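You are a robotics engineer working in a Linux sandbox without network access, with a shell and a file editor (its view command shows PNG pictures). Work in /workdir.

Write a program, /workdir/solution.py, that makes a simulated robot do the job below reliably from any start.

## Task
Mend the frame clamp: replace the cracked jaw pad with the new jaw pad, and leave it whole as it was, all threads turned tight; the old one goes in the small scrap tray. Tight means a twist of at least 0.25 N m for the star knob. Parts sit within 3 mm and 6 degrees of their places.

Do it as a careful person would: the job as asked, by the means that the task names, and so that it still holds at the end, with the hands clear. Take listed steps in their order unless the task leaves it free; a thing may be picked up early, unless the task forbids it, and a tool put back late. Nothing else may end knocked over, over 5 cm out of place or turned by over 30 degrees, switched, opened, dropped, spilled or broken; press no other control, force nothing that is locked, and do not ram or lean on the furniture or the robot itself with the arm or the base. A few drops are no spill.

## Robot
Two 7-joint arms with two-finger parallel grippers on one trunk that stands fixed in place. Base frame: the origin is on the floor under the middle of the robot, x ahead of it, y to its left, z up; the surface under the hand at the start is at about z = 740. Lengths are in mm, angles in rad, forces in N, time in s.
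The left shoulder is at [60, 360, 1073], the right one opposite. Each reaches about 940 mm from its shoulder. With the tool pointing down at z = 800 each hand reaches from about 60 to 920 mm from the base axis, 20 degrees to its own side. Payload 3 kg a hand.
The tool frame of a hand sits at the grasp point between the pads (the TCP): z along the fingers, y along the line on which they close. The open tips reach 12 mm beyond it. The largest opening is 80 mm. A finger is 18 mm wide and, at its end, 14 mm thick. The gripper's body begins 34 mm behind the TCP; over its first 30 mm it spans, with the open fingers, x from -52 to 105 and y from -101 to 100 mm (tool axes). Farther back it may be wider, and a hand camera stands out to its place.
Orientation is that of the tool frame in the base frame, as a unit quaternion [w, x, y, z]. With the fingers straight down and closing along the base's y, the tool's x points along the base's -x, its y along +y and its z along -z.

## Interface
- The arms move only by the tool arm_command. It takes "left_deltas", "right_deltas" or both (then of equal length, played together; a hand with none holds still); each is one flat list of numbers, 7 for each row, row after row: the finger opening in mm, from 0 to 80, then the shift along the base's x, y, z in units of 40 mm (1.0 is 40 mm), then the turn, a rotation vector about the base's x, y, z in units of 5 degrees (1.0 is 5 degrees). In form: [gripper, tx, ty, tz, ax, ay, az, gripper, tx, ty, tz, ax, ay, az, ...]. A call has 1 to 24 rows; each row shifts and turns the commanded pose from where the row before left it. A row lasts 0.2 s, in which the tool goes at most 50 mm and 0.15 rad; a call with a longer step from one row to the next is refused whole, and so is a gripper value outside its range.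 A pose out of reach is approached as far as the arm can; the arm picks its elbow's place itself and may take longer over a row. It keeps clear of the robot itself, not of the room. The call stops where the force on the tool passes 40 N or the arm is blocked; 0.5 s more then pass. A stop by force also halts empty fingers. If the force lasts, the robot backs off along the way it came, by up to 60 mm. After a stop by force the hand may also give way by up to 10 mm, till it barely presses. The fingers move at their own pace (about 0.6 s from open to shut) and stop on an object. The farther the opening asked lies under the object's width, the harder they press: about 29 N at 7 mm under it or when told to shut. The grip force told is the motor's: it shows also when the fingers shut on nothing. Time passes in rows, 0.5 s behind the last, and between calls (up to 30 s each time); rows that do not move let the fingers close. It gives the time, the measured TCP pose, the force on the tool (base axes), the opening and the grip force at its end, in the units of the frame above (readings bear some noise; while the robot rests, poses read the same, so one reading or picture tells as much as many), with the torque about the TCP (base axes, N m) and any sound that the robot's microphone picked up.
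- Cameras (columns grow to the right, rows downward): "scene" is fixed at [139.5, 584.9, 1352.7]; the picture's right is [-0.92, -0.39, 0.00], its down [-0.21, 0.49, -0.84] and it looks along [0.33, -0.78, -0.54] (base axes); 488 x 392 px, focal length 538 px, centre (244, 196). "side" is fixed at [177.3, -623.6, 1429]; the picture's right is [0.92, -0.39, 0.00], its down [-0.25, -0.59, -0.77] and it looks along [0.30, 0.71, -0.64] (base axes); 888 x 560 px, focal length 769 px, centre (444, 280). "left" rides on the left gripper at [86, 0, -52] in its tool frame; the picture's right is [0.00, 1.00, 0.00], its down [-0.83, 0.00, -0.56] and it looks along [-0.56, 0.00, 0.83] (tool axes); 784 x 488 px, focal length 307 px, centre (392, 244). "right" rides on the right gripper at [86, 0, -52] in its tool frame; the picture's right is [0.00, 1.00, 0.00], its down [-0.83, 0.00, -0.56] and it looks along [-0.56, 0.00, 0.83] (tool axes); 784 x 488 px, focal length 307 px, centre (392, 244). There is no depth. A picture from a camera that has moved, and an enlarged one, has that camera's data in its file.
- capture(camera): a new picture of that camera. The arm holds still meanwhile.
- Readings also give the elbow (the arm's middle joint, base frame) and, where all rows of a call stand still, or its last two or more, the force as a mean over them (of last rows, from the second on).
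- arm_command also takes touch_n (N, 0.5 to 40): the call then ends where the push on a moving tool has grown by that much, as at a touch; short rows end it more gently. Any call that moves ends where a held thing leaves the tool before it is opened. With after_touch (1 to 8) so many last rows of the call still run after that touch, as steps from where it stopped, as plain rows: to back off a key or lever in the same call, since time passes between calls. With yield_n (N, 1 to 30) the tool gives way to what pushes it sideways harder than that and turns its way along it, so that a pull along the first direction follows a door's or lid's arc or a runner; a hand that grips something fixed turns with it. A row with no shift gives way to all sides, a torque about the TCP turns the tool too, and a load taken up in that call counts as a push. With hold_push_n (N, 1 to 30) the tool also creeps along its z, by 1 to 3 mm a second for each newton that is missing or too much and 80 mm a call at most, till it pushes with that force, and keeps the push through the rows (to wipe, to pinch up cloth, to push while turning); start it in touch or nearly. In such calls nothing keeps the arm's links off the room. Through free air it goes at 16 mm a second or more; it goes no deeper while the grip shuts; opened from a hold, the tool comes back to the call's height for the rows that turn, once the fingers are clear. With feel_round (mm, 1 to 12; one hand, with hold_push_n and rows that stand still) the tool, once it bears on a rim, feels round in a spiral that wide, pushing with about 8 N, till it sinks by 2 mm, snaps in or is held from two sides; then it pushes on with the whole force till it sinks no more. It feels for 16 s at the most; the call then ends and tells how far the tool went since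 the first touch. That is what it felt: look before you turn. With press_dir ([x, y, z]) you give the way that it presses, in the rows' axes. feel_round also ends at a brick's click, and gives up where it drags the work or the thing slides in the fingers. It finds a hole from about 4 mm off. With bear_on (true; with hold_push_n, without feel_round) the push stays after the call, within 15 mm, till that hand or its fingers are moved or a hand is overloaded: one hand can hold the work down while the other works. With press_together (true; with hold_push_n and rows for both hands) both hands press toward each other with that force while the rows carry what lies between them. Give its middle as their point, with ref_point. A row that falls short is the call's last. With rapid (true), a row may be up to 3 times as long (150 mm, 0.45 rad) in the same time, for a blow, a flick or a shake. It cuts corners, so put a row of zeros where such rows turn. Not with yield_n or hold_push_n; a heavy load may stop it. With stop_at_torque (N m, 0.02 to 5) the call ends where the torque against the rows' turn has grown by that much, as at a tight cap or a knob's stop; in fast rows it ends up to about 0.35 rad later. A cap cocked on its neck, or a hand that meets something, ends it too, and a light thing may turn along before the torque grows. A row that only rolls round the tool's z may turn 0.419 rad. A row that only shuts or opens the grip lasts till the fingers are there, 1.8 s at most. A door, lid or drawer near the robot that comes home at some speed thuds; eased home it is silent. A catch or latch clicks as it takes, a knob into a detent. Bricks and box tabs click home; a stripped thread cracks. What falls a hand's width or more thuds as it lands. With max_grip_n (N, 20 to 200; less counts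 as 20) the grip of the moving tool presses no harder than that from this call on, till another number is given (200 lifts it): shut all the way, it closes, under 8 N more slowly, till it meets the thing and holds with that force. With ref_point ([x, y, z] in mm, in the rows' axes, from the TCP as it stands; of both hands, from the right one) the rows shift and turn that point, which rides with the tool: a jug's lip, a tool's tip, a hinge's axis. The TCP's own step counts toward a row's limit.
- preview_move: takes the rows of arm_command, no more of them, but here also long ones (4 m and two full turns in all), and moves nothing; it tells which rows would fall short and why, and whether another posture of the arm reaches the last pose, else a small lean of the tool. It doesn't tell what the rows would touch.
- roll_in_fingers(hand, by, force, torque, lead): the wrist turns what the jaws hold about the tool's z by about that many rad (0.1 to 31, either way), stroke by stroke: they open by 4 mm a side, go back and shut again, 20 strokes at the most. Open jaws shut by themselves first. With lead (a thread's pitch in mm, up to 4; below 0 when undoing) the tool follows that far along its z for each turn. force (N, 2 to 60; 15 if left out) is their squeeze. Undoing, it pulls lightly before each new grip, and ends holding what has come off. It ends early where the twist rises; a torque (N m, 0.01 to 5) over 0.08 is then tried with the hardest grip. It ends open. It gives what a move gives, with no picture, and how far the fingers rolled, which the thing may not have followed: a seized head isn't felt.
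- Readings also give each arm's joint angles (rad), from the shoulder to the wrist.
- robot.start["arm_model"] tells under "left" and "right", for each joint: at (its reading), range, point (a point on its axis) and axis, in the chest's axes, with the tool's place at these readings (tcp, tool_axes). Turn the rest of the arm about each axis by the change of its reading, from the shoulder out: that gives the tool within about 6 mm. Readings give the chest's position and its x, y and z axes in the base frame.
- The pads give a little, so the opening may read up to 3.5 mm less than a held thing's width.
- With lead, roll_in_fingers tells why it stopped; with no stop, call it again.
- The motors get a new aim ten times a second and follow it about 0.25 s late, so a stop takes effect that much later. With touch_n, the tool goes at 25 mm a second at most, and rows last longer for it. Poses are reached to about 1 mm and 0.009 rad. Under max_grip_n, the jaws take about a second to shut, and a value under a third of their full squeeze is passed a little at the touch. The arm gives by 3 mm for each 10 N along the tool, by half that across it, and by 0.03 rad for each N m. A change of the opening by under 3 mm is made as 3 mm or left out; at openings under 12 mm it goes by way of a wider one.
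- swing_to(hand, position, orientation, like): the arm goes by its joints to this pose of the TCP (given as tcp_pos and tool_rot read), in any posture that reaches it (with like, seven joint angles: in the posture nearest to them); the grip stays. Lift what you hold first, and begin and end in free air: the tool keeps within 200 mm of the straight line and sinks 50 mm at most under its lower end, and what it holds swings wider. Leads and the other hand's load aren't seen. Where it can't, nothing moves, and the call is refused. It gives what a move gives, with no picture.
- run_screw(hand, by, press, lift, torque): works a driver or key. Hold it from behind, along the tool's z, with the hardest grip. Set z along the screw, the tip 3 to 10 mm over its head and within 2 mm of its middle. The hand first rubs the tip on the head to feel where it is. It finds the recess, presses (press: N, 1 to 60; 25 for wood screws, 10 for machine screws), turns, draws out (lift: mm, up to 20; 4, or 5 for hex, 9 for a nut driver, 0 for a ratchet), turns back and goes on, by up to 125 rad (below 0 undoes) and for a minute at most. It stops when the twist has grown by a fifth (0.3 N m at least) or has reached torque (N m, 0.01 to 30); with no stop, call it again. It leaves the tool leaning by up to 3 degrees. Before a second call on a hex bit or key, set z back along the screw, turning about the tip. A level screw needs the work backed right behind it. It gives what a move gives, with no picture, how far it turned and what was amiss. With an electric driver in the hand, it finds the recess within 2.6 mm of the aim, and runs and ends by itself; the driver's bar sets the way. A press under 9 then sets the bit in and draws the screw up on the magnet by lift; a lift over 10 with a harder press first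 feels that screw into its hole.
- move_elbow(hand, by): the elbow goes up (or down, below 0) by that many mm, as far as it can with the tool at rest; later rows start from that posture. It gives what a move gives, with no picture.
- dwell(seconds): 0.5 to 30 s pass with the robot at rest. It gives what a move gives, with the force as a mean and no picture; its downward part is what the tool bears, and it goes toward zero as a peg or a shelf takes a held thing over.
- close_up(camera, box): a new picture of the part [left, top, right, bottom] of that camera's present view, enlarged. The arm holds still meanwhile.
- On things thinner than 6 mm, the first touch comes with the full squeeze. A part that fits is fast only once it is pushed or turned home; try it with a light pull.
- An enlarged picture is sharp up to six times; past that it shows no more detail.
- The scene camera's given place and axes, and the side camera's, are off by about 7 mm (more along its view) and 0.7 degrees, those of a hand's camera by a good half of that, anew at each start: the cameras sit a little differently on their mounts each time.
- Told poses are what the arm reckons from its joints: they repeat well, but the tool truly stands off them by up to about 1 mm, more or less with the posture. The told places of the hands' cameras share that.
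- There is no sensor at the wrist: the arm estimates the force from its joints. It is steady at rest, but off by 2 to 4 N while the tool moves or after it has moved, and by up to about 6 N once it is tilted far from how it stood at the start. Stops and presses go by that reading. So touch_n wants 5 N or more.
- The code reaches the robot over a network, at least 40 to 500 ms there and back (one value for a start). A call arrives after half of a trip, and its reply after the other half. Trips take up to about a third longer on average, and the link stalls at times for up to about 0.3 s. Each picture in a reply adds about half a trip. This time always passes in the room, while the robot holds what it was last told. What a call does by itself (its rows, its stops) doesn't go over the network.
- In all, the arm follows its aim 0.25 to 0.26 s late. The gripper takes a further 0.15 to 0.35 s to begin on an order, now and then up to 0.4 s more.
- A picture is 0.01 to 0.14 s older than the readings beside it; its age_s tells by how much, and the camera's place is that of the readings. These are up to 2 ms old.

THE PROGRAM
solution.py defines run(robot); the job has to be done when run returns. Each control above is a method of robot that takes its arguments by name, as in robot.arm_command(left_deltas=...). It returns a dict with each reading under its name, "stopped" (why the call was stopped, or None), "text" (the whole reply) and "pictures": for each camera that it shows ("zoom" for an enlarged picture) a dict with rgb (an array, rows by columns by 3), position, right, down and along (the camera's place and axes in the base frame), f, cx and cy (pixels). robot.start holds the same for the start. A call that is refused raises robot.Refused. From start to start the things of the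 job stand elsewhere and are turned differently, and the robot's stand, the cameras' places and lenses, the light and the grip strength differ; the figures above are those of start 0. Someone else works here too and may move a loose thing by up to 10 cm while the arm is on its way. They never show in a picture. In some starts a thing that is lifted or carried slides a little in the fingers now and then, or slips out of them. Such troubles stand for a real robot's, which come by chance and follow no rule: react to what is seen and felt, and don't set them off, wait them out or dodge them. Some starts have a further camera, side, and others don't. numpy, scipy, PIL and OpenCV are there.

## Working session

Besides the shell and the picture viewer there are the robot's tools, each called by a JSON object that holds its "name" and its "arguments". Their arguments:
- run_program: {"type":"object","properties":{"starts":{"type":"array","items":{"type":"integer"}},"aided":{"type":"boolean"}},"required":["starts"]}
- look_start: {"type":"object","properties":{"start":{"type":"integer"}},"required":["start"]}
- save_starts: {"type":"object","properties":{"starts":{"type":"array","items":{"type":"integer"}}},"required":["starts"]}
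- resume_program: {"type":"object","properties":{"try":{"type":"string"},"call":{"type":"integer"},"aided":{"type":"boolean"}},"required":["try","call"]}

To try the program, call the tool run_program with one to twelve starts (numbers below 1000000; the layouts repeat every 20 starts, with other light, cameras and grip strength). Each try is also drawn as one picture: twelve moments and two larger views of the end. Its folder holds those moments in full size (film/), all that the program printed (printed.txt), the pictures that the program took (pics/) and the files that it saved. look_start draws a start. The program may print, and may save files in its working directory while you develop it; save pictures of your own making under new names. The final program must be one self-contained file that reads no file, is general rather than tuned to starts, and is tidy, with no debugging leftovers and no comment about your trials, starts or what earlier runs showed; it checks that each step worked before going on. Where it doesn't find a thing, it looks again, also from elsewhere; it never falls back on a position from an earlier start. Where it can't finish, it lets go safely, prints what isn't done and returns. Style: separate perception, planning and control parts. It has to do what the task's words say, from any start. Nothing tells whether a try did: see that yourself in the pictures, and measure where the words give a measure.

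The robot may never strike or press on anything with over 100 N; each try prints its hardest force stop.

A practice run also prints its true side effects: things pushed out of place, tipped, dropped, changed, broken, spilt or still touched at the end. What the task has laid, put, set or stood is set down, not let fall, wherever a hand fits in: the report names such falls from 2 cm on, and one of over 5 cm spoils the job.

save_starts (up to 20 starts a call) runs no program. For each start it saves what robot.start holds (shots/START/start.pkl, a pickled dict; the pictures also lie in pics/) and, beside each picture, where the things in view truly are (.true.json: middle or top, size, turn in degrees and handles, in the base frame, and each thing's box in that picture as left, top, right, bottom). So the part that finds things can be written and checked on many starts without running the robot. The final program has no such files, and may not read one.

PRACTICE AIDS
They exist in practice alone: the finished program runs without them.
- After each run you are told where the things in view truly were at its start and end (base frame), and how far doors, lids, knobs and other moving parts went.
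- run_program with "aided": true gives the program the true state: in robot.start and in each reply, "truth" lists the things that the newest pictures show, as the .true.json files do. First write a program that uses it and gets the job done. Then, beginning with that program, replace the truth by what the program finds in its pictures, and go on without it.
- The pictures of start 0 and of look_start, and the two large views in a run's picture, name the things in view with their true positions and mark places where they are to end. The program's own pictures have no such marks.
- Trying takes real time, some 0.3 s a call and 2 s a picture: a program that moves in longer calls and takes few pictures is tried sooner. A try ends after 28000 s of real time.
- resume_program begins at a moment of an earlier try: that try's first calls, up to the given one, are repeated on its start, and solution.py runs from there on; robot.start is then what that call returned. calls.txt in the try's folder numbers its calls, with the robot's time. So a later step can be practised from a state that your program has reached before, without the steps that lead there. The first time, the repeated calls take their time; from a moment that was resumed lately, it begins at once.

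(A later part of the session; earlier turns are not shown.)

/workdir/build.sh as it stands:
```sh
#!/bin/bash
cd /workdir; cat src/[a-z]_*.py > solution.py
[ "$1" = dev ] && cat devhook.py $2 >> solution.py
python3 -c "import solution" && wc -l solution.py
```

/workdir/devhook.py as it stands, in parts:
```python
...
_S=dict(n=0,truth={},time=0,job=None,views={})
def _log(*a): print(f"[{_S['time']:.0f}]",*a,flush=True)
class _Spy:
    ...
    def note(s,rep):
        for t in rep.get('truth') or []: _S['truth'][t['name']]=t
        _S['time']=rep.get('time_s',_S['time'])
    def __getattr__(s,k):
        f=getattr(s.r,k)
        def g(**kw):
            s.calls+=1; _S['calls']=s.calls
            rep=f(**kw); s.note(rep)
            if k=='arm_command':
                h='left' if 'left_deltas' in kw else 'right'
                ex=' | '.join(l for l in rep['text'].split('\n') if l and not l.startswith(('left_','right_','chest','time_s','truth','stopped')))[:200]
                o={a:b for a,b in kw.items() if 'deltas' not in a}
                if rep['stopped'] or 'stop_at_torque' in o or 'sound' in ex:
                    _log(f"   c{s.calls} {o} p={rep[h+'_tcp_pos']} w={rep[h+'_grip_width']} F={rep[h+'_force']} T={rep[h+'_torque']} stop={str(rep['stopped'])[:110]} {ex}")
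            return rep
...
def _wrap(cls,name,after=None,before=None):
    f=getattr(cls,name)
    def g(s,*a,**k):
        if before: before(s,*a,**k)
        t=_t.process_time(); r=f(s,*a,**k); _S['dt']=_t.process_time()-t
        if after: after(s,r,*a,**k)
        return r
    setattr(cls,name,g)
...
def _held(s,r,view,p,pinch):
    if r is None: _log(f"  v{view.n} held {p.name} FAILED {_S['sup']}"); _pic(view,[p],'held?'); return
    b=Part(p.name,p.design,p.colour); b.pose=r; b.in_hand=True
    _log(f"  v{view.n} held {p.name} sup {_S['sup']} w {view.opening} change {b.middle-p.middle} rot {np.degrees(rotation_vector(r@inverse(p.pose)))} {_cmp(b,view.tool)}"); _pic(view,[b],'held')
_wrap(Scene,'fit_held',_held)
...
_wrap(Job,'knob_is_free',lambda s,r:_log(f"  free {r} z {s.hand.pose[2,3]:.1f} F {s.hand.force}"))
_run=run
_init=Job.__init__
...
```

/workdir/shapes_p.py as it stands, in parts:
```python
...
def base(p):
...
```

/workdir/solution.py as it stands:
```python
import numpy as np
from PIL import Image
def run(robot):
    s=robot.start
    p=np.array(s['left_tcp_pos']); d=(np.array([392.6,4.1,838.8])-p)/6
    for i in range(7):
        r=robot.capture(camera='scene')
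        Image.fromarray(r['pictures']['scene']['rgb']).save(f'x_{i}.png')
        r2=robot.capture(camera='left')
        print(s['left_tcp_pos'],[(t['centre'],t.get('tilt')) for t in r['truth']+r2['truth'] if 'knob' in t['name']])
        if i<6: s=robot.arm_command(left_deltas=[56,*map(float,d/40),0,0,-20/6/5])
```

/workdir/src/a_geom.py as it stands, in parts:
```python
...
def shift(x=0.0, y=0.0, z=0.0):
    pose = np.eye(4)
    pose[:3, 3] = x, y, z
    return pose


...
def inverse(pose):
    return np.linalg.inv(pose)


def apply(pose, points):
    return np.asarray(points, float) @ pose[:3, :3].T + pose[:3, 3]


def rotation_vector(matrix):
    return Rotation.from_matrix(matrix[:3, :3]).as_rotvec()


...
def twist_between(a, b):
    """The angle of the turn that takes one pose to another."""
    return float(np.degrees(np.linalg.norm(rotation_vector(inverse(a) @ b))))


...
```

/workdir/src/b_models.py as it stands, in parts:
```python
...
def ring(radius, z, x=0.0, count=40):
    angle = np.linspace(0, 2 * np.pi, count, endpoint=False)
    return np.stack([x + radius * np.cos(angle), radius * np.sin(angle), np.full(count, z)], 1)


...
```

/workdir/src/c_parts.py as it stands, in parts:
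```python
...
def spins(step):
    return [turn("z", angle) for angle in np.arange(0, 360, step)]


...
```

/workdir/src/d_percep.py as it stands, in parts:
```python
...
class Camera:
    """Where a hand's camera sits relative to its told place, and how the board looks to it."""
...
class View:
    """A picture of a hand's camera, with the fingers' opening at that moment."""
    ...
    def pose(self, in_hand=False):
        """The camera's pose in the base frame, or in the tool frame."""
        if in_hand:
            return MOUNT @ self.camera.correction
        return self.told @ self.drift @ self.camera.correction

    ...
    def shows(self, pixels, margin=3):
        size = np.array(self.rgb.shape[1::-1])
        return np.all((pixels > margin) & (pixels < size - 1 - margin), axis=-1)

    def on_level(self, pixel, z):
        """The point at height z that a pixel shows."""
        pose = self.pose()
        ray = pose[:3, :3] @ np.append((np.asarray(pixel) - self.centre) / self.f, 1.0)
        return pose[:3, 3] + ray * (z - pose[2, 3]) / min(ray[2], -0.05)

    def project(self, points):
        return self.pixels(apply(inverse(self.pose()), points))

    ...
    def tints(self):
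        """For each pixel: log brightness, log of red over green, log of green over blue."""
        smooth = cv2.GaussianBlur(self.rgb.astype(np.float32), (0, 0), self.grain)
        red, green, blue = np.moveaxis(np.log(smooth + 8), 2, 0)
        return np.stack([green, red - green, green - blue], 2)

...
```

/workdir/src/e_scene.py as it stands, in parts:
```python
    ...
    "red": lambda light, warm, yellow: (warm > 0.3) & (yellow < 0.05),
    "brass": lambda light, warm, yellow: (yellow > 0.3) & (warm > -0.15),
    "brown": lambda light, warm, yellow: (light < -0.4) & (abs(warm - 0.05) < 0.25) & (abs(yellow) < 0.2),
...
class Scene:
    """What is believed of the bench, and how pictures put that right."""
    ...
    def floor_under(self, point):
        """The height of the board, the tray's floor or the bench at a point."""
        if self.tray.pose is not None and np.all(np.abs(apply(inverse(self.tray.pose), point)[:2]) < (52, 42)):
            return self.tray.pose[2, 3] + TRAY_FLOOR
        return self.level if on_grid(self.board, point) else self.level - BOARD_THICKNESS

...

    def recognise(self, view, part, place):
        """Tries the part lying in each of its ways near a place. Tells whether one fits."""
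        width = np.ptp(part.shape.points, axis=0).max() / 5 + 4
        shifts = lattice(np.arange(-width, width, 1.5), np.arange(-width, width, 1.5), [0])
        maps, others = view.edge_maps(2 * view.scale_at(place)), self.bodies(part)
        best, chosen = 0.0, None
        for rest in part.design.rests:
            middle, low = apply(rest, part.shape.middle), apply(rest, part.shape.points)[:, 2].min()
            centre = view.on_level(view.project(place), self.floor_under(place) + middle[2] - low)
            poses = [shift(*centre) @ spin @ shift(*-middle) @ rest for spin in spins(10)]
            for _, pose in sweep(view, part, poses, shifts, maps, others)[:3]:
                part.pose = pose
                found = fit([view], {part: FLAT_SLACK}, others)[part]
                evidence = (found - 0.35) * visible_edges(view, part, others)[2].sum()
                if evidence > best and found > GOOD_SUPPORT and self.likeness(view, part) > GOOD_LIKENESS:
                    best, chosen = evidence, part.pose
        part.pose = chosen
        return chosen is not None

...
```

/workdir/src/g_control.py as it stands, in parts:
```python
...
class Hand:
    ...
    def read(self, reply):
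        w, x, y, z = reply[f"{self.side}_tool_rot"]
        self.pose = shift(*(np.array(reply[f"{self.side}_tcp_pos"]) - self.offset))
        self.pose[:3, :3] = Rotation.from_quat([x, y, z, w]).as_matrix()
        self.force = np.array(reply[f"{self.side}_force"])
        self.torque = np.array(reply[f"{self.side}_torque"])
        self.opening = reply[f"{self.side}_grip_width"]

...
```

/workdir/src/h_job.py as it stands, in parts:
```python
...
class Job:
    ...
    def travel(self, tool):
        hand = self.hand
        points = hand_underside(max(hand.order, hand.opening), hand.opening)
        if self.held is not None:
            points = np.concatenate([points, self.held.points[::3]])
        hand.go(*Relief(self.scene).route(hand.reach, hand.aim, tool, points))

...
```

{"name": "resume_program", "arguments": {"try": "012_start1", "call": 138, "aided": true}}

```text
start 1: the program ran to its end; ended at 239 s after 20 calls; force stops 0; side effects: none; picture: runs/015_start1/film.png
truly, at the start (base frame, mm): new jaw pad middle [392.0, 4.0, 764.0], turned 26.0 degrees; clamp upper jaw middle [490.0, -17.0, 810.0], turned -90.0 degrees; thrust washer middle [490.0, -31.0, 822.0], turned -90.0 degrees; star knob middle [489.0, -31.0, 839.0], turned -90.0 degrees; cracked jaw pad middle [490.0, 20.0, 784.0], turned -90.0 degrees; clamp scrap top [520.0, -235.0, 753.0], turned -90.0 degrees; frame clamp leaflet middle [743.0, 68.0, 873.0], turned -95.0 degrees; small scrap tray middle [520.0, -235.0, 763.0], turned -90.0 degrees; folded green t-shirt middle [674.0, -544.0, 769.0], turned -89.0 degrees; folded green t-shirt middle [691.0, -539.0, 749.0], turned -91.0 degrees; clamp lower jaw middle [490.0, -53.0, 792.0], turned -90.0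 degrees; green crew t-shirt middle [644.0, 509.0, 797.0], its own corners (two of the hem, then the upper outer ends) [[552.0, 545.0, 746.0], [591.0, 515.0, 745.0], [536.0, 420.0, 754.0], [555.0, 480.0, 745.0]], the middle of its top edge [682.0, 504.0, 841.0], 11% lying open; frame clamp kit board middle [445.0, -30.0, 751.0], turned -90.0 degrees
truly, at the end (base frame, mm): new jaw pad middle [392.0, 4.0, 764.0], turned 26.0 degrees; clamp upper jaw middle [480.0, 148.0, 758.0], turned -90.0 degrees; thrust washer middle [379.0, -73.0, 752.0], turned -104.0 degrees; star knob middle [408.0, -219.0, 763.0], turned -120.0 degrees; cracked jaw pad middle [522.0, -233.0, 768.0], turned -134.0 degrees; clamp scrap top [520.0, -235.0, 753.0], turned -90.0 degrees; frame clamp kit board middle [445.0, -30.0, 751.0], turned -90.0 degrees; clamp lower jaw middle [490.0, -53.0, 792.0], turned -90.0 degrees; small scrap tray middle [520.0, -235.0, 763.0], turned -90.0 degrees; frame clamp leaflet middle [743.0, 68.0, 873.0], turned -95.0 degrees; folded green t-shirt middle [674.0, -544.0, 769.0], turned -89.0 degrees; folded green t-shirt middle [691.0, -539.0, 749.0], turned -91.0 degrees
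[521.7, -233.0, 844.1] [([418.0, -131.0, 763.0], 0), ([418.0, -131.0, 763.0], 0)]
[500.3, -193.6, 843.1] [([418.0, -131.0, 763.0], 0), ([418.0, -131.0, 763.0], 0)]
[478.4, -153.8, 842.0] [([414.0, -167.0, 765.0], 9), ([408.0, -218.0, 764.0], 5)]
[457.2, -114.7, 841.2] [([408.0, -219.0, 763.0], 0), ([408.0, -219.0, 763.0], 0)]
[435.4, -75.4, 840.7] [([408.0, -219.0, 763.0], 0), ([408.0, -219.0, 763.0], 0)]
[414.4, -35.7, 839.8] [([408.0, -219.0, 763.0], 0), ([408.0, -219.0, 763.0], 0)]
[392.1, 4.5, 839.0] [([408.0, -219.0, 763.0], 0), ([408.0, -219.0, 763.0], 0)]
```

```bash
cd /workdir; cat src/d_percep.py; cat dev.py
```

```text
# ============================================================ perception

FAINT_EDGE = 7.0
EDGE_SPREAD = 0.8

# How far a fit may move something: along x, y, z (mm), then about them (degrees).
MOUNT_SLACK = (3, 3, 3, 0.6, 0.6, 0.6)
ARM_SLACK = (0.3, 0.3, 0.3, 0.04, 0.04, 0.04)


class Body:
    """A shape at a pose in the base frame, or in the tool frame if it rides with the hand."""

    def __init__(self, shape, pose=None, in_hand=False):
        self.shape, self.pose, self.in_hand = shape, pose, in_hand

    @property
    def middle(self):
        return apply(self.pose, self.shape.middle)

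    @property
    def points(self):
        return apply(self.pose, self.shape.points)


class Camera:
    """Where a hand's camera sits relative to its told place, and how the board looks to it."""

    def __init__(self):
        self.correction = np.eye(4)
        self.wood = np.array([5.0, 0.2, 0.27])


class View:
    """A picture of a hand's camera, with the fingers' opening at that moment."""

    def __init__(self, picture, camera, opening):
        self.rgb = picture["rgb"]
        self.f, self.centre = picture["f"], np.array([picture["cx"], picture["cy"]]) - 0.5
        axes = np.stack([picture[k] for k in ("right", "down", "along")], 1)
        self.told = shift(*picture["position"])
        self.told[:3, :3] = Rotation.from_matrix(axes).as_matrix()
        self.camera, self.opening, self.tool = camera, opening, self.told @ inverse(MOUNT)
        self.fingers = [Body(FINGER, turn("z", side) @ shift(y=opening / 2), True) for side in (0, 180)]
        self.drift = np.eye(4)
        self.grain = max(0.8, 0.45 * self.f / HAND_FOCAL)
        self.image = cv2.GaussianBlur(np.sqrt(self.rgb.astype(np.float32) + 4) * 16, (0, 0), 0.8)

    def pose(self, in_hand=False):
        """The camera's pose in the base frame, or in the tool frame."""
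        if in_hand:
            return MOUNT @ self.camera.correction
        return self.told @ self.drift @ self.camera.correction

    def seen(self, body):
        """A body's pose in the camera's frame."""
        return inverse(self.pose(body.in_hand)) @ body.pose

    def pixels(self, points):
        return self.centre + self.f * points[..., :2] / np.maximum(points[..., 2:], 1.0)

    def shows(self, pixels, margin=3):
        size = np.array(self.rgb.shape[1::-1])
        return np.all((pixels > margin) & (pixels < size - 1 - margin), axis=-1)

    def on_level(self, pixel, z):
        """The point at height z that a pixel shows."""
        pose = self.pose()
        ray = pose[:3, :3] @ np.append((np.asarray(pixel) - self.centre) / self.f, 1.0)
        return pose[:3, 3] + ray * (z - pose[2, 3]) / min(ray[2], -0.05)

    def project(self, points):
        return self.pixels(apply(inverse(self.pose()), points))

    def scale_at(self, point, in_hand=False):
        """Pixels for each mm at a point."""
        return self.f / max(apply(inverse(self.pose(in_hand)), point)[2], 1.0)

    def silhouette(self, bodies):
        mask = np.zeros(self.rgb.shape[:2], np.uint8)
        triangles = covering(self, bodies)
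        for corners in self.pixels(triangles[triangles[:, :, 2].min(1) > 5]).round().astype(np.int32):
            cv2.fillConvexPoly(mask, corners, 1)
        return mask.astype(bool)

    @cached_property
    def tints(self):
        """For each pixel: log brightness, log of red over green, log of green over blue."""
        smooth = cv2.GaussianBlur(self.rgb.astype(np.float32), (0, 0), self.grain)
        red, green, blue = np.moveaxis(np.log(smooth + 8), 2, 0)
        return np.stack([green, red - green, green - blue], 2)

    @cached_property
    def slopes(self):
        """Products of the picture's gradients, and how clear an edge each pixel lies on."""
        smooth = cv2.GaussianBlur(self.image, (0, 0), 0.6 * self.grain)
        gx, gy = (cv2.Sobel(smooth, cv2.CV_32F, *order) * float(self.grain / 3) for order in ((1, 0), (0, 1)))
        xx, xy, yy = dot(gx, gx), dot(gx, gy), dot(gy, gy)
        return xx, xy, yy, (xx + yy) / (xx + yy + (1.5 * FAINT_EDGE) ** 2)

    def edge_maps(self, tolerance):
        """For each of eight directions, how clear an edge there is within some pixels."""
        xx, xy, yy, clarity = self.slopes
        disc = cv2.getStructuringElement(cv2.MORPH_ELLIPSE, (2 * int(tolerance / 2) + 1,) * 2)
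        maps = []
        for angle in np.arange(8) * np.pi / 8:
            c, s = float(np.cos(angle)), float(np.sin(angle))
            share = (c * c * xx + 2 * c * s * xy + s * s * yy) / (xx + yy + 1e-3)
            maps.append(cv2.GaussianBlur(cv2.dilate(clarity * share ** 4, disc), (0, 0), tolerance / 2))
        return np.stack(maps)


def covering(view, bodies):
    """The triangles of these bodies that face the camera, in its frame."""
    triangles = np.concatenate([np.zeros((0, 3, 3))]
                               + [apply(view.seen(body), body.shape.triangles) for body in bodies])
    a, b, c = triangles.transpose(1, 0, 2)
    return triangles[dot(np.cross(b - a, c - a), a) < 0]


def hidden(points, triangles, clear=1.2):
    """Which points lie behind one of the triangles, all in the camera's frame."""
    a, b, c = triangles.transpose(1, 0, 2)
    normals = np.cross(b - a, c - a)
    inside = (points @ np.cross(a, b).T <= 0) & (points @ np.cross(b, c).T <= 0)
    inside &= points @ np.cross(c, a).T <= 0
    i, k = np.nonzero(inside)
    share = dot(a[k], normals[k]) / np.minimum(dot(points[i], normals[k]), -1e-9)
    behind = (share > 0) & ((1 - share) * np.linalg.norm(points[i], axis=1) > clear)
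    return np.bincount(i[behind], minlength=len(points)) > 0


def visible_edges(view, body, others):
    """The edge points of a body that a view shows among the others, in the camera's frame.

    Gives the points, their directions, and the weight of each: the length
    that it stands for, halved where it is no outline.
    """
    pose = view.seen(body)
    edges = body.shape.edges
    sight = inverse(pose)[:3, 3] - edges[:, :3]
    front_a, front_b = dot(edges[:, 6:9], sight) > 0, dot(edges[:, 9:12], sight) > 0
    outline = front_a != front_b
    keep = outline | (front_a & (edges[:, 14] > 0))
    edges, sight, outline = edges[keep], unit(sight[keep]), outline[keep]
    along, radius = edges[:, 3:6], edges[:, 13:14]
    middle = unit(edges[:, 6:9] + edges[:, 9:12])
    across = np.cross(along, sight)
    length = edges[:, 12] * np.linalg.norm(across, axis=1)
    across = unit(across) * np.sign(dot(across, middle))[:, None]
    axis = edges[:, :3] - radius * middle / np.maximum(dot(middle, edges[:, 6:9]), 0.5)[:, None]
    points = apply(pose, axis + radius * np.where(outline[:, None], across, middle))
    keep = (points[:, 2] > 10) & view.shows(view.pixels(points)) & (length > 0.05)
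    if len(body.shape.triangles):
        keep[keep] = ~hidden(apply(pose, edges[keep, :3]), covering(view, [body]), 2.5)
        keep[keep] = ~hidden(points[keep], covering(view, [b for b in others if b is not body] + view.fingers))
    return points[keep], along[keep] @ pose[:3, :3].T, (length * np.where(outline, 1.0, 0.5))[keep]


def image_normals(view, points, along):
    tangent = unit(view.pixels(points + 0.1 * along) - view.pixels(points))
    return np.stack([-tangent[:, 1], tangent[:, 0]], 1)


def sweep(view, body, poses, shifts, maps, others=()):
    """Tries a body at each pose with each shift. Gives (score, pose) for each pose, best first."""
    results = []
    for pose in poses:
        points, along, weight = visible_edges(view, Body(body.shape, pose, body.in_hand),
                                              [other for other in others if other is not body])
        normals = image_normals(view, points, along)
        direction = np.round(np.arctan2(normals[:, 1], normals[:, 0]) * 8 / np.pi).astype(int) % 8
        pixels = view.pixels(points + (shifts @ view.pose(body.in_hand)[:3, :3])[:, None])
        u, v = np.moveaxis(np.clip(pixels.round().astype(int), 0, np.array(maps.shape[:0:-1]) - 1), 2, 0)
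        scores = maps[direction, v, u] @ weight / max(weight.sum(), 25.0)
        results.append((scores.max(), shift(*shifts[scores.argmax()]) @ pose))
    return sorted(results, key=lambda result: -result[0])


def find_edges(view, points, along, reach):
    """Looks across each model edge for an edge in the picture, up to `reach` mm away.

    Gives the normal of the plane through the camera and the edge that was
    found, and how clear that edge is (0 to 1).
    """
    pixels, normal = view.pixels(points), image_normals(view, points, along)
    tangent = np.stack([normal[:, 1], -normal[:, 0]], 1)
    span = np.maximum(reach * view.f / points[:, 2], 1.5)[:, None]
    pitch = view.grain / 2
    half = int(np.ceil(span.max() / pitch)) + 3
    steps = np.arange(-half, half + 1) * pitch
    line = pixels[:, None] + steps[None, :, None] * normal[:, None]
    profile = sum(cv2.remap(view.image, (line + side * view.grain * tangent[:, None]).astype(np.float32),
                            None, cv2.INTER_LINEAR, borderMode=cv2.BORDER_REPLICATE)
                  for side in (-2, -1, 0, 1, 2)) / 5
    change = np.linalg.norm(profile[:, 4:] - profile[:, :-4], axis=2)
    before, here, after = change[:, :-2], change[:, 1:-1], change[:, 2:]
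    steps = steps[3:-3]
    peak = (here >= before) & (here > after) & (np.abs(steps) <= span)
    merit = peak * here / (here + 3 * FAINT_EDGE) * np.exp(-0.7 * (steps / span) ** 2)
    rows, best = np.arange(len(points)), merit.argmax(1)
    before, here, after = before[rows, best], here[rows, best], after[rows, best]
    offset = steps[best] + pitch * 0.5 * (after - before) / np.maximum(2 * here - before - after, 1e-3)
    clarity = (merit[rows, best] > 0) * here ** 2 / (here ** 2 + FAINT_EDGE ** 2)
    found = pixels + np.clip(offset, -span[:, 0], span[:, 0])[:, None] * normal - view.centre
    return unit(np.column_stack([normal, -dot(found, normal) / view.f])), clarity


Sight = namedtuple("Sight", "view body points planes weight clarity")


def sight_edges(view, body, others, reach):
    """Pairs points on a body's edges (in its own frame) with the picture's edges near them."""
    points, along, weight = visible_edges(view, body, others)
    planes, clarity = find_edges(view, points, along, reach) if len(points) else (points, weight)
    return Sight(view, body, apply(inverse(view.seen(body)), points), planes, weight, clarity)


def motion_rows(planes, points, frame):
    """How the distances of points from planes change as a frame that carries them moves."""
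    return np.hstack([planes @ frame[:3, :3], np.cross(points - frame[:3, 3], planes) @ frame[:3, :3]])


def fit(views, slacks, others=(), reaches=(2.5, 1.5, 0.9, 0.6), gauges=()):
    """Moves each body in `slacks` until its edges lie on those in the pictures.

    `gauges` are views of the fingers; with them the camera's mount is fitted too.
    Gives each body's support: the share of its visible edges that the pictures confirm.
    """
    unknowns = dict(slacks)
    if gauges:
        unknowns[gauges[0].camera] = MOUNT_SLACK
    if len(views) > 1:
        unknowns.update({view: ARM_SLACK for view in views})
    column = {owner: 6 * i for i, owner in enumerate(unknowns)}
    sigma = np.concatenate([[*slack[:3], *np.radians(slack[3:])] for slack in unknowns.values()])
    stiffness, travelled = 1 / np.maximum(sigma, 1e-5) ** 2, np.zeros(len(sigma))
    pairs = [(view, body) for view in views for body in slacks]
    pairs += [(view, Body(finger_marks(view.opening), np.eye(4), True)) for view in gauges]
    everything = list(dict.fromkeys([*slacks, *others]))
    for reach in reaches:
        sights = [sight_edges(view, body, everything, reach) for view, body in pairs]
        for _ in range(4):
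            normal, pull = np.diag(stiffness), -stiffness * travelled
            for view, body, local, planes, weight, clarity in sights:
                points = apply(view.seen(body), local)
                miss = dot(planes, points)
                rows = np.zeros((len(points), len(sigma)))
                frame = inverse(view.pose(body.in_hand)) @ shift(*body.middle)
                by_camera = -motion_rows(planes, points, np.eye(4))
                for owner, change in ((body, motion_rows(planes, points, frame)), (view.camera, by_camera),
                                      (None if body.in_hand else view, by_camera)):
                    if owner in column:
                        rows[:, column[owner]:column[owner] + 6] = change
                trust = weight * clarity / (1 + (miss / (0.35 * reach)) ** 2) / EDGE_SPREAD ** 2
                normal += rows.T @ (rows * trust[:, None])
                pull -= rows.T @ (trust * miss)
            step = np.linalg.solve(normal, pull)
            travelled += step
            for owner, first in column.items():
                motion = nudge(step[first:first + 6])
                if isinstance(owner, Body):
                    owner.pose = about(owner.middle, motion) @ owner.pose
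                elif isinstance(owner, View):
                    owner.drift = owner.drift @ motion
                else:
                    owner.correction = owner.correction @ motion
    supports = {body: support([sight for sight in sights if sight.body is body]) for body in slacks}
    if gauges:
        supports[gauges[0].camera] = support(sights[-len(gauges):])
    return supports


def support(sights):
    confirmed = 0.0
    for view, body, local, planes, weight, clarity in sights:
        points = apply(view.seen(body), local)
        close = np.abs(dot(planes, points)) < np.maximum(0.4, 0.8 * points[:, 2] / view.f)
        confirmed += np.sum(weight * clarity * close)
    return confirmed / max(sum(sight.weight.sum() for sight in sights), 25.0)


def calibrate_on_fingers(gauges):
    """Finds the camera's mount from views of the fingers. Gives the support."""
    view, camera = gauges[-1], gauges[-1].camera
    camera.correction = np.eye(4)
    marks = Body(finger_marks(view.opening), in_hand=True)
    shifts = lattice(np.arange(-12, 12.1, 0.7), np.arange(-12, 12.1, 0.7), np.arange(-18, 18.1, 1.3))
    maps = view.edge_maps(0.7 * view.scale_at(np.zeros(3), True))
    _, pose = sweep(view, marks, [np.eye(4)], shifts @ MOUNT[:3, :3].T, maps)[0]
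    camera.correction = inverse(MOUNT) @ inverse(pose) @ MOUNT
    return fit([], {}, reaches=(1.5, 1.2, 0.8, 0.5), gauges=gauges)[camera]


import pickle,numpy as np,cv2,sys,glob,os,time,json
for _f in [0]:
    exec(compile(''.join(open(f).read() for f in sorted(glob.glob('/workdir/src/[a-z]_*.py'))),'solution_all.py','exec'),globals())
def draw(view,bodies,sc=1,name=''):
    im=cv2.resize(view.rgb[:,:,::-1].copy(),None,fx=sc,fy=sc,interpolation=cv2.INTER_CUBIC)
    for b in bodies:
        if b.pose is None: continue
        pts,along,l=visible_edges(view,b,[x for x in bodies if x.pose is not None])
        for (u,v) in (view.pixels(pts)+0.5)*sc-0.5:
            cv2.circle(im,(int(round(u*16)),int(round(v*16))),14,(255,0,255),-1,cv2.LINE_AA,4)
    cv2.putText(im,name,(3,20),0,0.7,(0,255,255),2)
    return im
def sheet(ims,cols,out='v/a.png',sc=1):
    ims=list(ims); h,w=ims[0].shape[:2]
    ims=[cv2.resize(i,(int(w*sc),int(h*sc)),interpolation=cv2.INTER_AREA) for i in ims]
    while len(ims)%cols: ims.append(np.zeros_like(ims[0]))
    cv2.imwrite(out,np.vstack([np.hstack(ims[i:i+cols]) for i in range(0,len(ims),cols)]))
def show(T): return f"{np.round(T[:3,3],2)} rv={np.round(np.degrees(rotation_vector(T)),2)}"
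def data(s,run='010'):
    out,tr=pickle.load(open(f'runs/{run}_start{s}/data.pkl','rb')); L,R=Camera(),Camera()
    return {n:View(p,R if n[0]=='r' else L,w) for n,(p,w) in out.items()},tr
```

```bash
cd /workdir; cat >> dev.py <<'E'
def load(run,s,n,cam=None):
    d=pickle.load(open(f'runs/{run:03d}_start{s}/v{n:03d}.pkl','rb'))
    cam=cam or Camera(); cam.correction=d['corr']; cam.wood=d['wood']
    v=View(d['pic'],cam,d['opening']); sc=Scene(); sc.level=d['level']; sc.base.pose=d['base']
    sc.board=np.unpackbits(d['board'])[:sc.board.size].reshape(sc.board.shape)>0
    for p in sc.parts+[sc.tray]: p.pose,p.in_hand=d['parts'][p.name]
    return v,sc,d['truth']
np.set_printoptions(suppress=True,precision=2,linewidth=200)
E
python3 - <<'E'
exec(open('dev.py').read())
for s,ns in ((2,(28,29,32,35)),(10,(24,27,46,50)),(1,(24,27,46,50)),(4,(24,25))):
  for n in ns:
    v,sc,tr=load(12,s,n)
    t=tr['thrust washer']; P=shift(*t['centre'])@shift(z=-3)
    pts=apply(P,ring(10,6,0,24)); px=v.project(pts); px=px[v.shows(px)].round().astype(int)
    if len(px): print(s,n,np.median(v.rgb[px[:,1],px[:,0]],0),np.median(v.tints[px[:,1],px[:,0]],0)-v.camera.wood, v.camera.wood)
E
```

```text
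2 28 [234. 226. 148.] [ 0.46 -0.09  0.16] [4.99 0.12 0.25]
2 29 [216. 185.  85.] [0.28 0.02 0.47] [4.99 0.12 0.25]
2 32 [221. 187.  84.] [0.28 0.03 0.5 ] [4.99 0.12 0.25]
2 35 [210.5 163.5  62. ] [0.16 0.12 0.64] [4.99 0.12 0.25]
10 24 [255. 245. 141.] [ 0.43 -0.07  0.31] [5.1  0.11 0.22]
10 27 [217.  169.5  68. ] [0.08 0.13 0.63] [5.1  0.11 0.22]
10 46 [231.5 183.   72.5] [0.14 0.12 0.63] [5.1  0.11 0.22]
10 50 [255. 240. 135.] [ 0.41 -0.05  0.32] [5.1  0.11 0.22]
1 24 [254.  208.5  93. ] [0.17 0.06 0.54] [5.21 0.12 0.22]
1 27 [174.5 136.5  54.5] [-0.23  0.12  0.62] [5.21 0.12 0.22]
1 46 [184.  144.   57.5] [-0.18  0.12  0.62] [5.21 0.12 0.22]
1 50 [247.5 207.5 101.5] [0.17 0.05 0.47] [5.21 0.12 0.22]
4 24 [255. 253. 219.] [ 0.29 -0.12 -0.07] [5.28 0.12 0.21]
4 25 [255. 255. 253.] [ 0.29 -0.12 -0.2 ] [5.28 0.12 0.21]
```

```bash
cd /workdir; python3 - <<'E'
import re
def sub(f,a,b,c=1):
    s=open(f).read(); assert a in s,(f,a); open(f,'w').write(s.replace(a,b,c))
sub('src/e_scene.py','''(yellow > 0.3) & (warm > -0.15),''','''((yellow > 0.3) | (light > 0.25)) & (warm > -0.18),''')
sub('src/h_job.py','''            points = np.concatenate([points, self.held.points[::3]])
''','''            load = self.held.points[::3]
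            points = np.concatenate([points, load, load + (0, 0, TIP - load[:, 2].min())])
''')
sub('src/e_scene.py','''        best, chosen = 0.0, None
        for rest in part.design.rests:
            middle, low = apply(rest, part.shape.middle), apply(rest, part.shape.points)[:, 2].min()
            centre = view.on_level(view.project(place), self.floor_under(place) + middle[2] - low)
            poses = [shift(*centre) @ spin @ shift(*-middle) @ rest for spin in spins(10)]
''','''        best, chosen = 0.0, None
        for rest, floor in self.ways_to_lie(view, part, place):
            middle, low = apply(rest, part.shape.middle), apply(rest, part.shape.points)[:, 2].min()
            centre = view.on_level(view.project(place), floor + middle[2] - low)
            poses = [shift(*centre) @ spin @ shift(*-middle) @ rest for spin in spins(10)]
''')
sub('src/e_scene.py','''    def recognise(self, view, part, place):''','''    def ways_to_lie(self, view, part, place):
        """The turns in which a part seen toward a place may lie, each with the height of its foot."""
        ways = [(rest, self.floor_under(place)) for rest in part.design.rests]
        if part is not self.tray:
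            seat = self.seat(part) @ shift(z=THREAD_LENGTH * (part is self.knob))
            middle = apply(seat, part.shape.middle)
            if np.linalg.norm(view.on_level(view.project(place), middle[2]) - middle) < 25:
                ways.append((np.eye(4), seat[2, 3]))
        return ways

    def recognise(self, view, part, place):''')
sub('devhook.py','''        for t in rep.get('truth') or []: _S['truth'][t['name']]=t
''','''        for t in rep.get('truth') or []:
            o=_S['truth'].get(t['name']); j=_S['job']; h=j.held.name if j and j.held else '~'
            if o and 'centre' in t and 'centre' in o and h not in t['name'] and 'shirt' not in t['name']:
                d=np.linalg.norm(np.subtract(t['centre'],o['centre']))
                if (d>7 or abs(t.get('tilt',0)-o.get('tilt',0))>4) and t['name']!=_S.get('lastheld'): _log(f"EVENT {t['name']} {o['centre']} t{o.get('tilt')} -> {t['centre']} t{t.get('tilt')} yaw {t['yaw']}")
            if h in t['name']: _S['lastheld']=t['name']
            elif t['name']==_S.get('lastheld'):
                _S['lastheld']=None
                if _S.get('lost'): _S['lost']=0; _log(f"EVENT landed {t['name']} {t['centre']} t{t.get('tilt')} yaw {t['yaw']}")
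            _S['truth'][t['name']]=t
''')
sub('devhook.py','''    _log(f"  v{view.n} held {p.name} sup''','''    if np.linalg.norm(b.middle-p.middle)>3 or twist_between(r,p.pose)>4: _log(f"EVENT slide {p.name} {b.middle-p.middle} {np.degrees(rotation_vector(r@inverse(p.pose)))}")
    _log(f"  v{view.n} held {p.name} sup''')
sub('devhook.py','''_run=run''','''def _lost(s): _S['lost']=1; _log(f"EVENT lost {s.held.name} at {s.hand.pose[:3,3]} w {s.hand.opening}")
_wrap(Job,'forget_load',before=_lost)
_run=run''')
sub('devhook.py',"""ex=' | '.join(l for l in rep['text'].split('\\n') if l and not l.startswith(('left_','right_','chest','time_s','truth','stopped')))[:200]""","""ex=' | '.join(l for l in rep['text'].split('\\n') if l and not l.startswith(('left_','right_','chest','time_s','truth','stopped','left joints','right joints')))[:200]""")
sub('devhook.py',"stop={str(rep['stopped'])[:110]}","stop={str(rep['stopped']).replace('stopped in ','').replace(' hand): the','')[:48]}")
E
cat > summ.py <<'E'
import sys,glob,re
for d in sorted(glob.glob(f'runs/{int(sys.argv[1]):03d}_start*'),key=lambda x:int(x.split('start')[1])):
    print('##',d)
    for l in open(d+'/log.txt'):
        if not l.startswith('[') or 'EVENT' in l or 'FAILED' in l or ' False sup' in l or 'sound' in l or 'left the tool' in l: print('  ',l.rstrip()[:int(sys.argv[2]) if len(sys.argv)>2 else 170])
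E
./build.sh dev
```

```text
1803 solution.py
```

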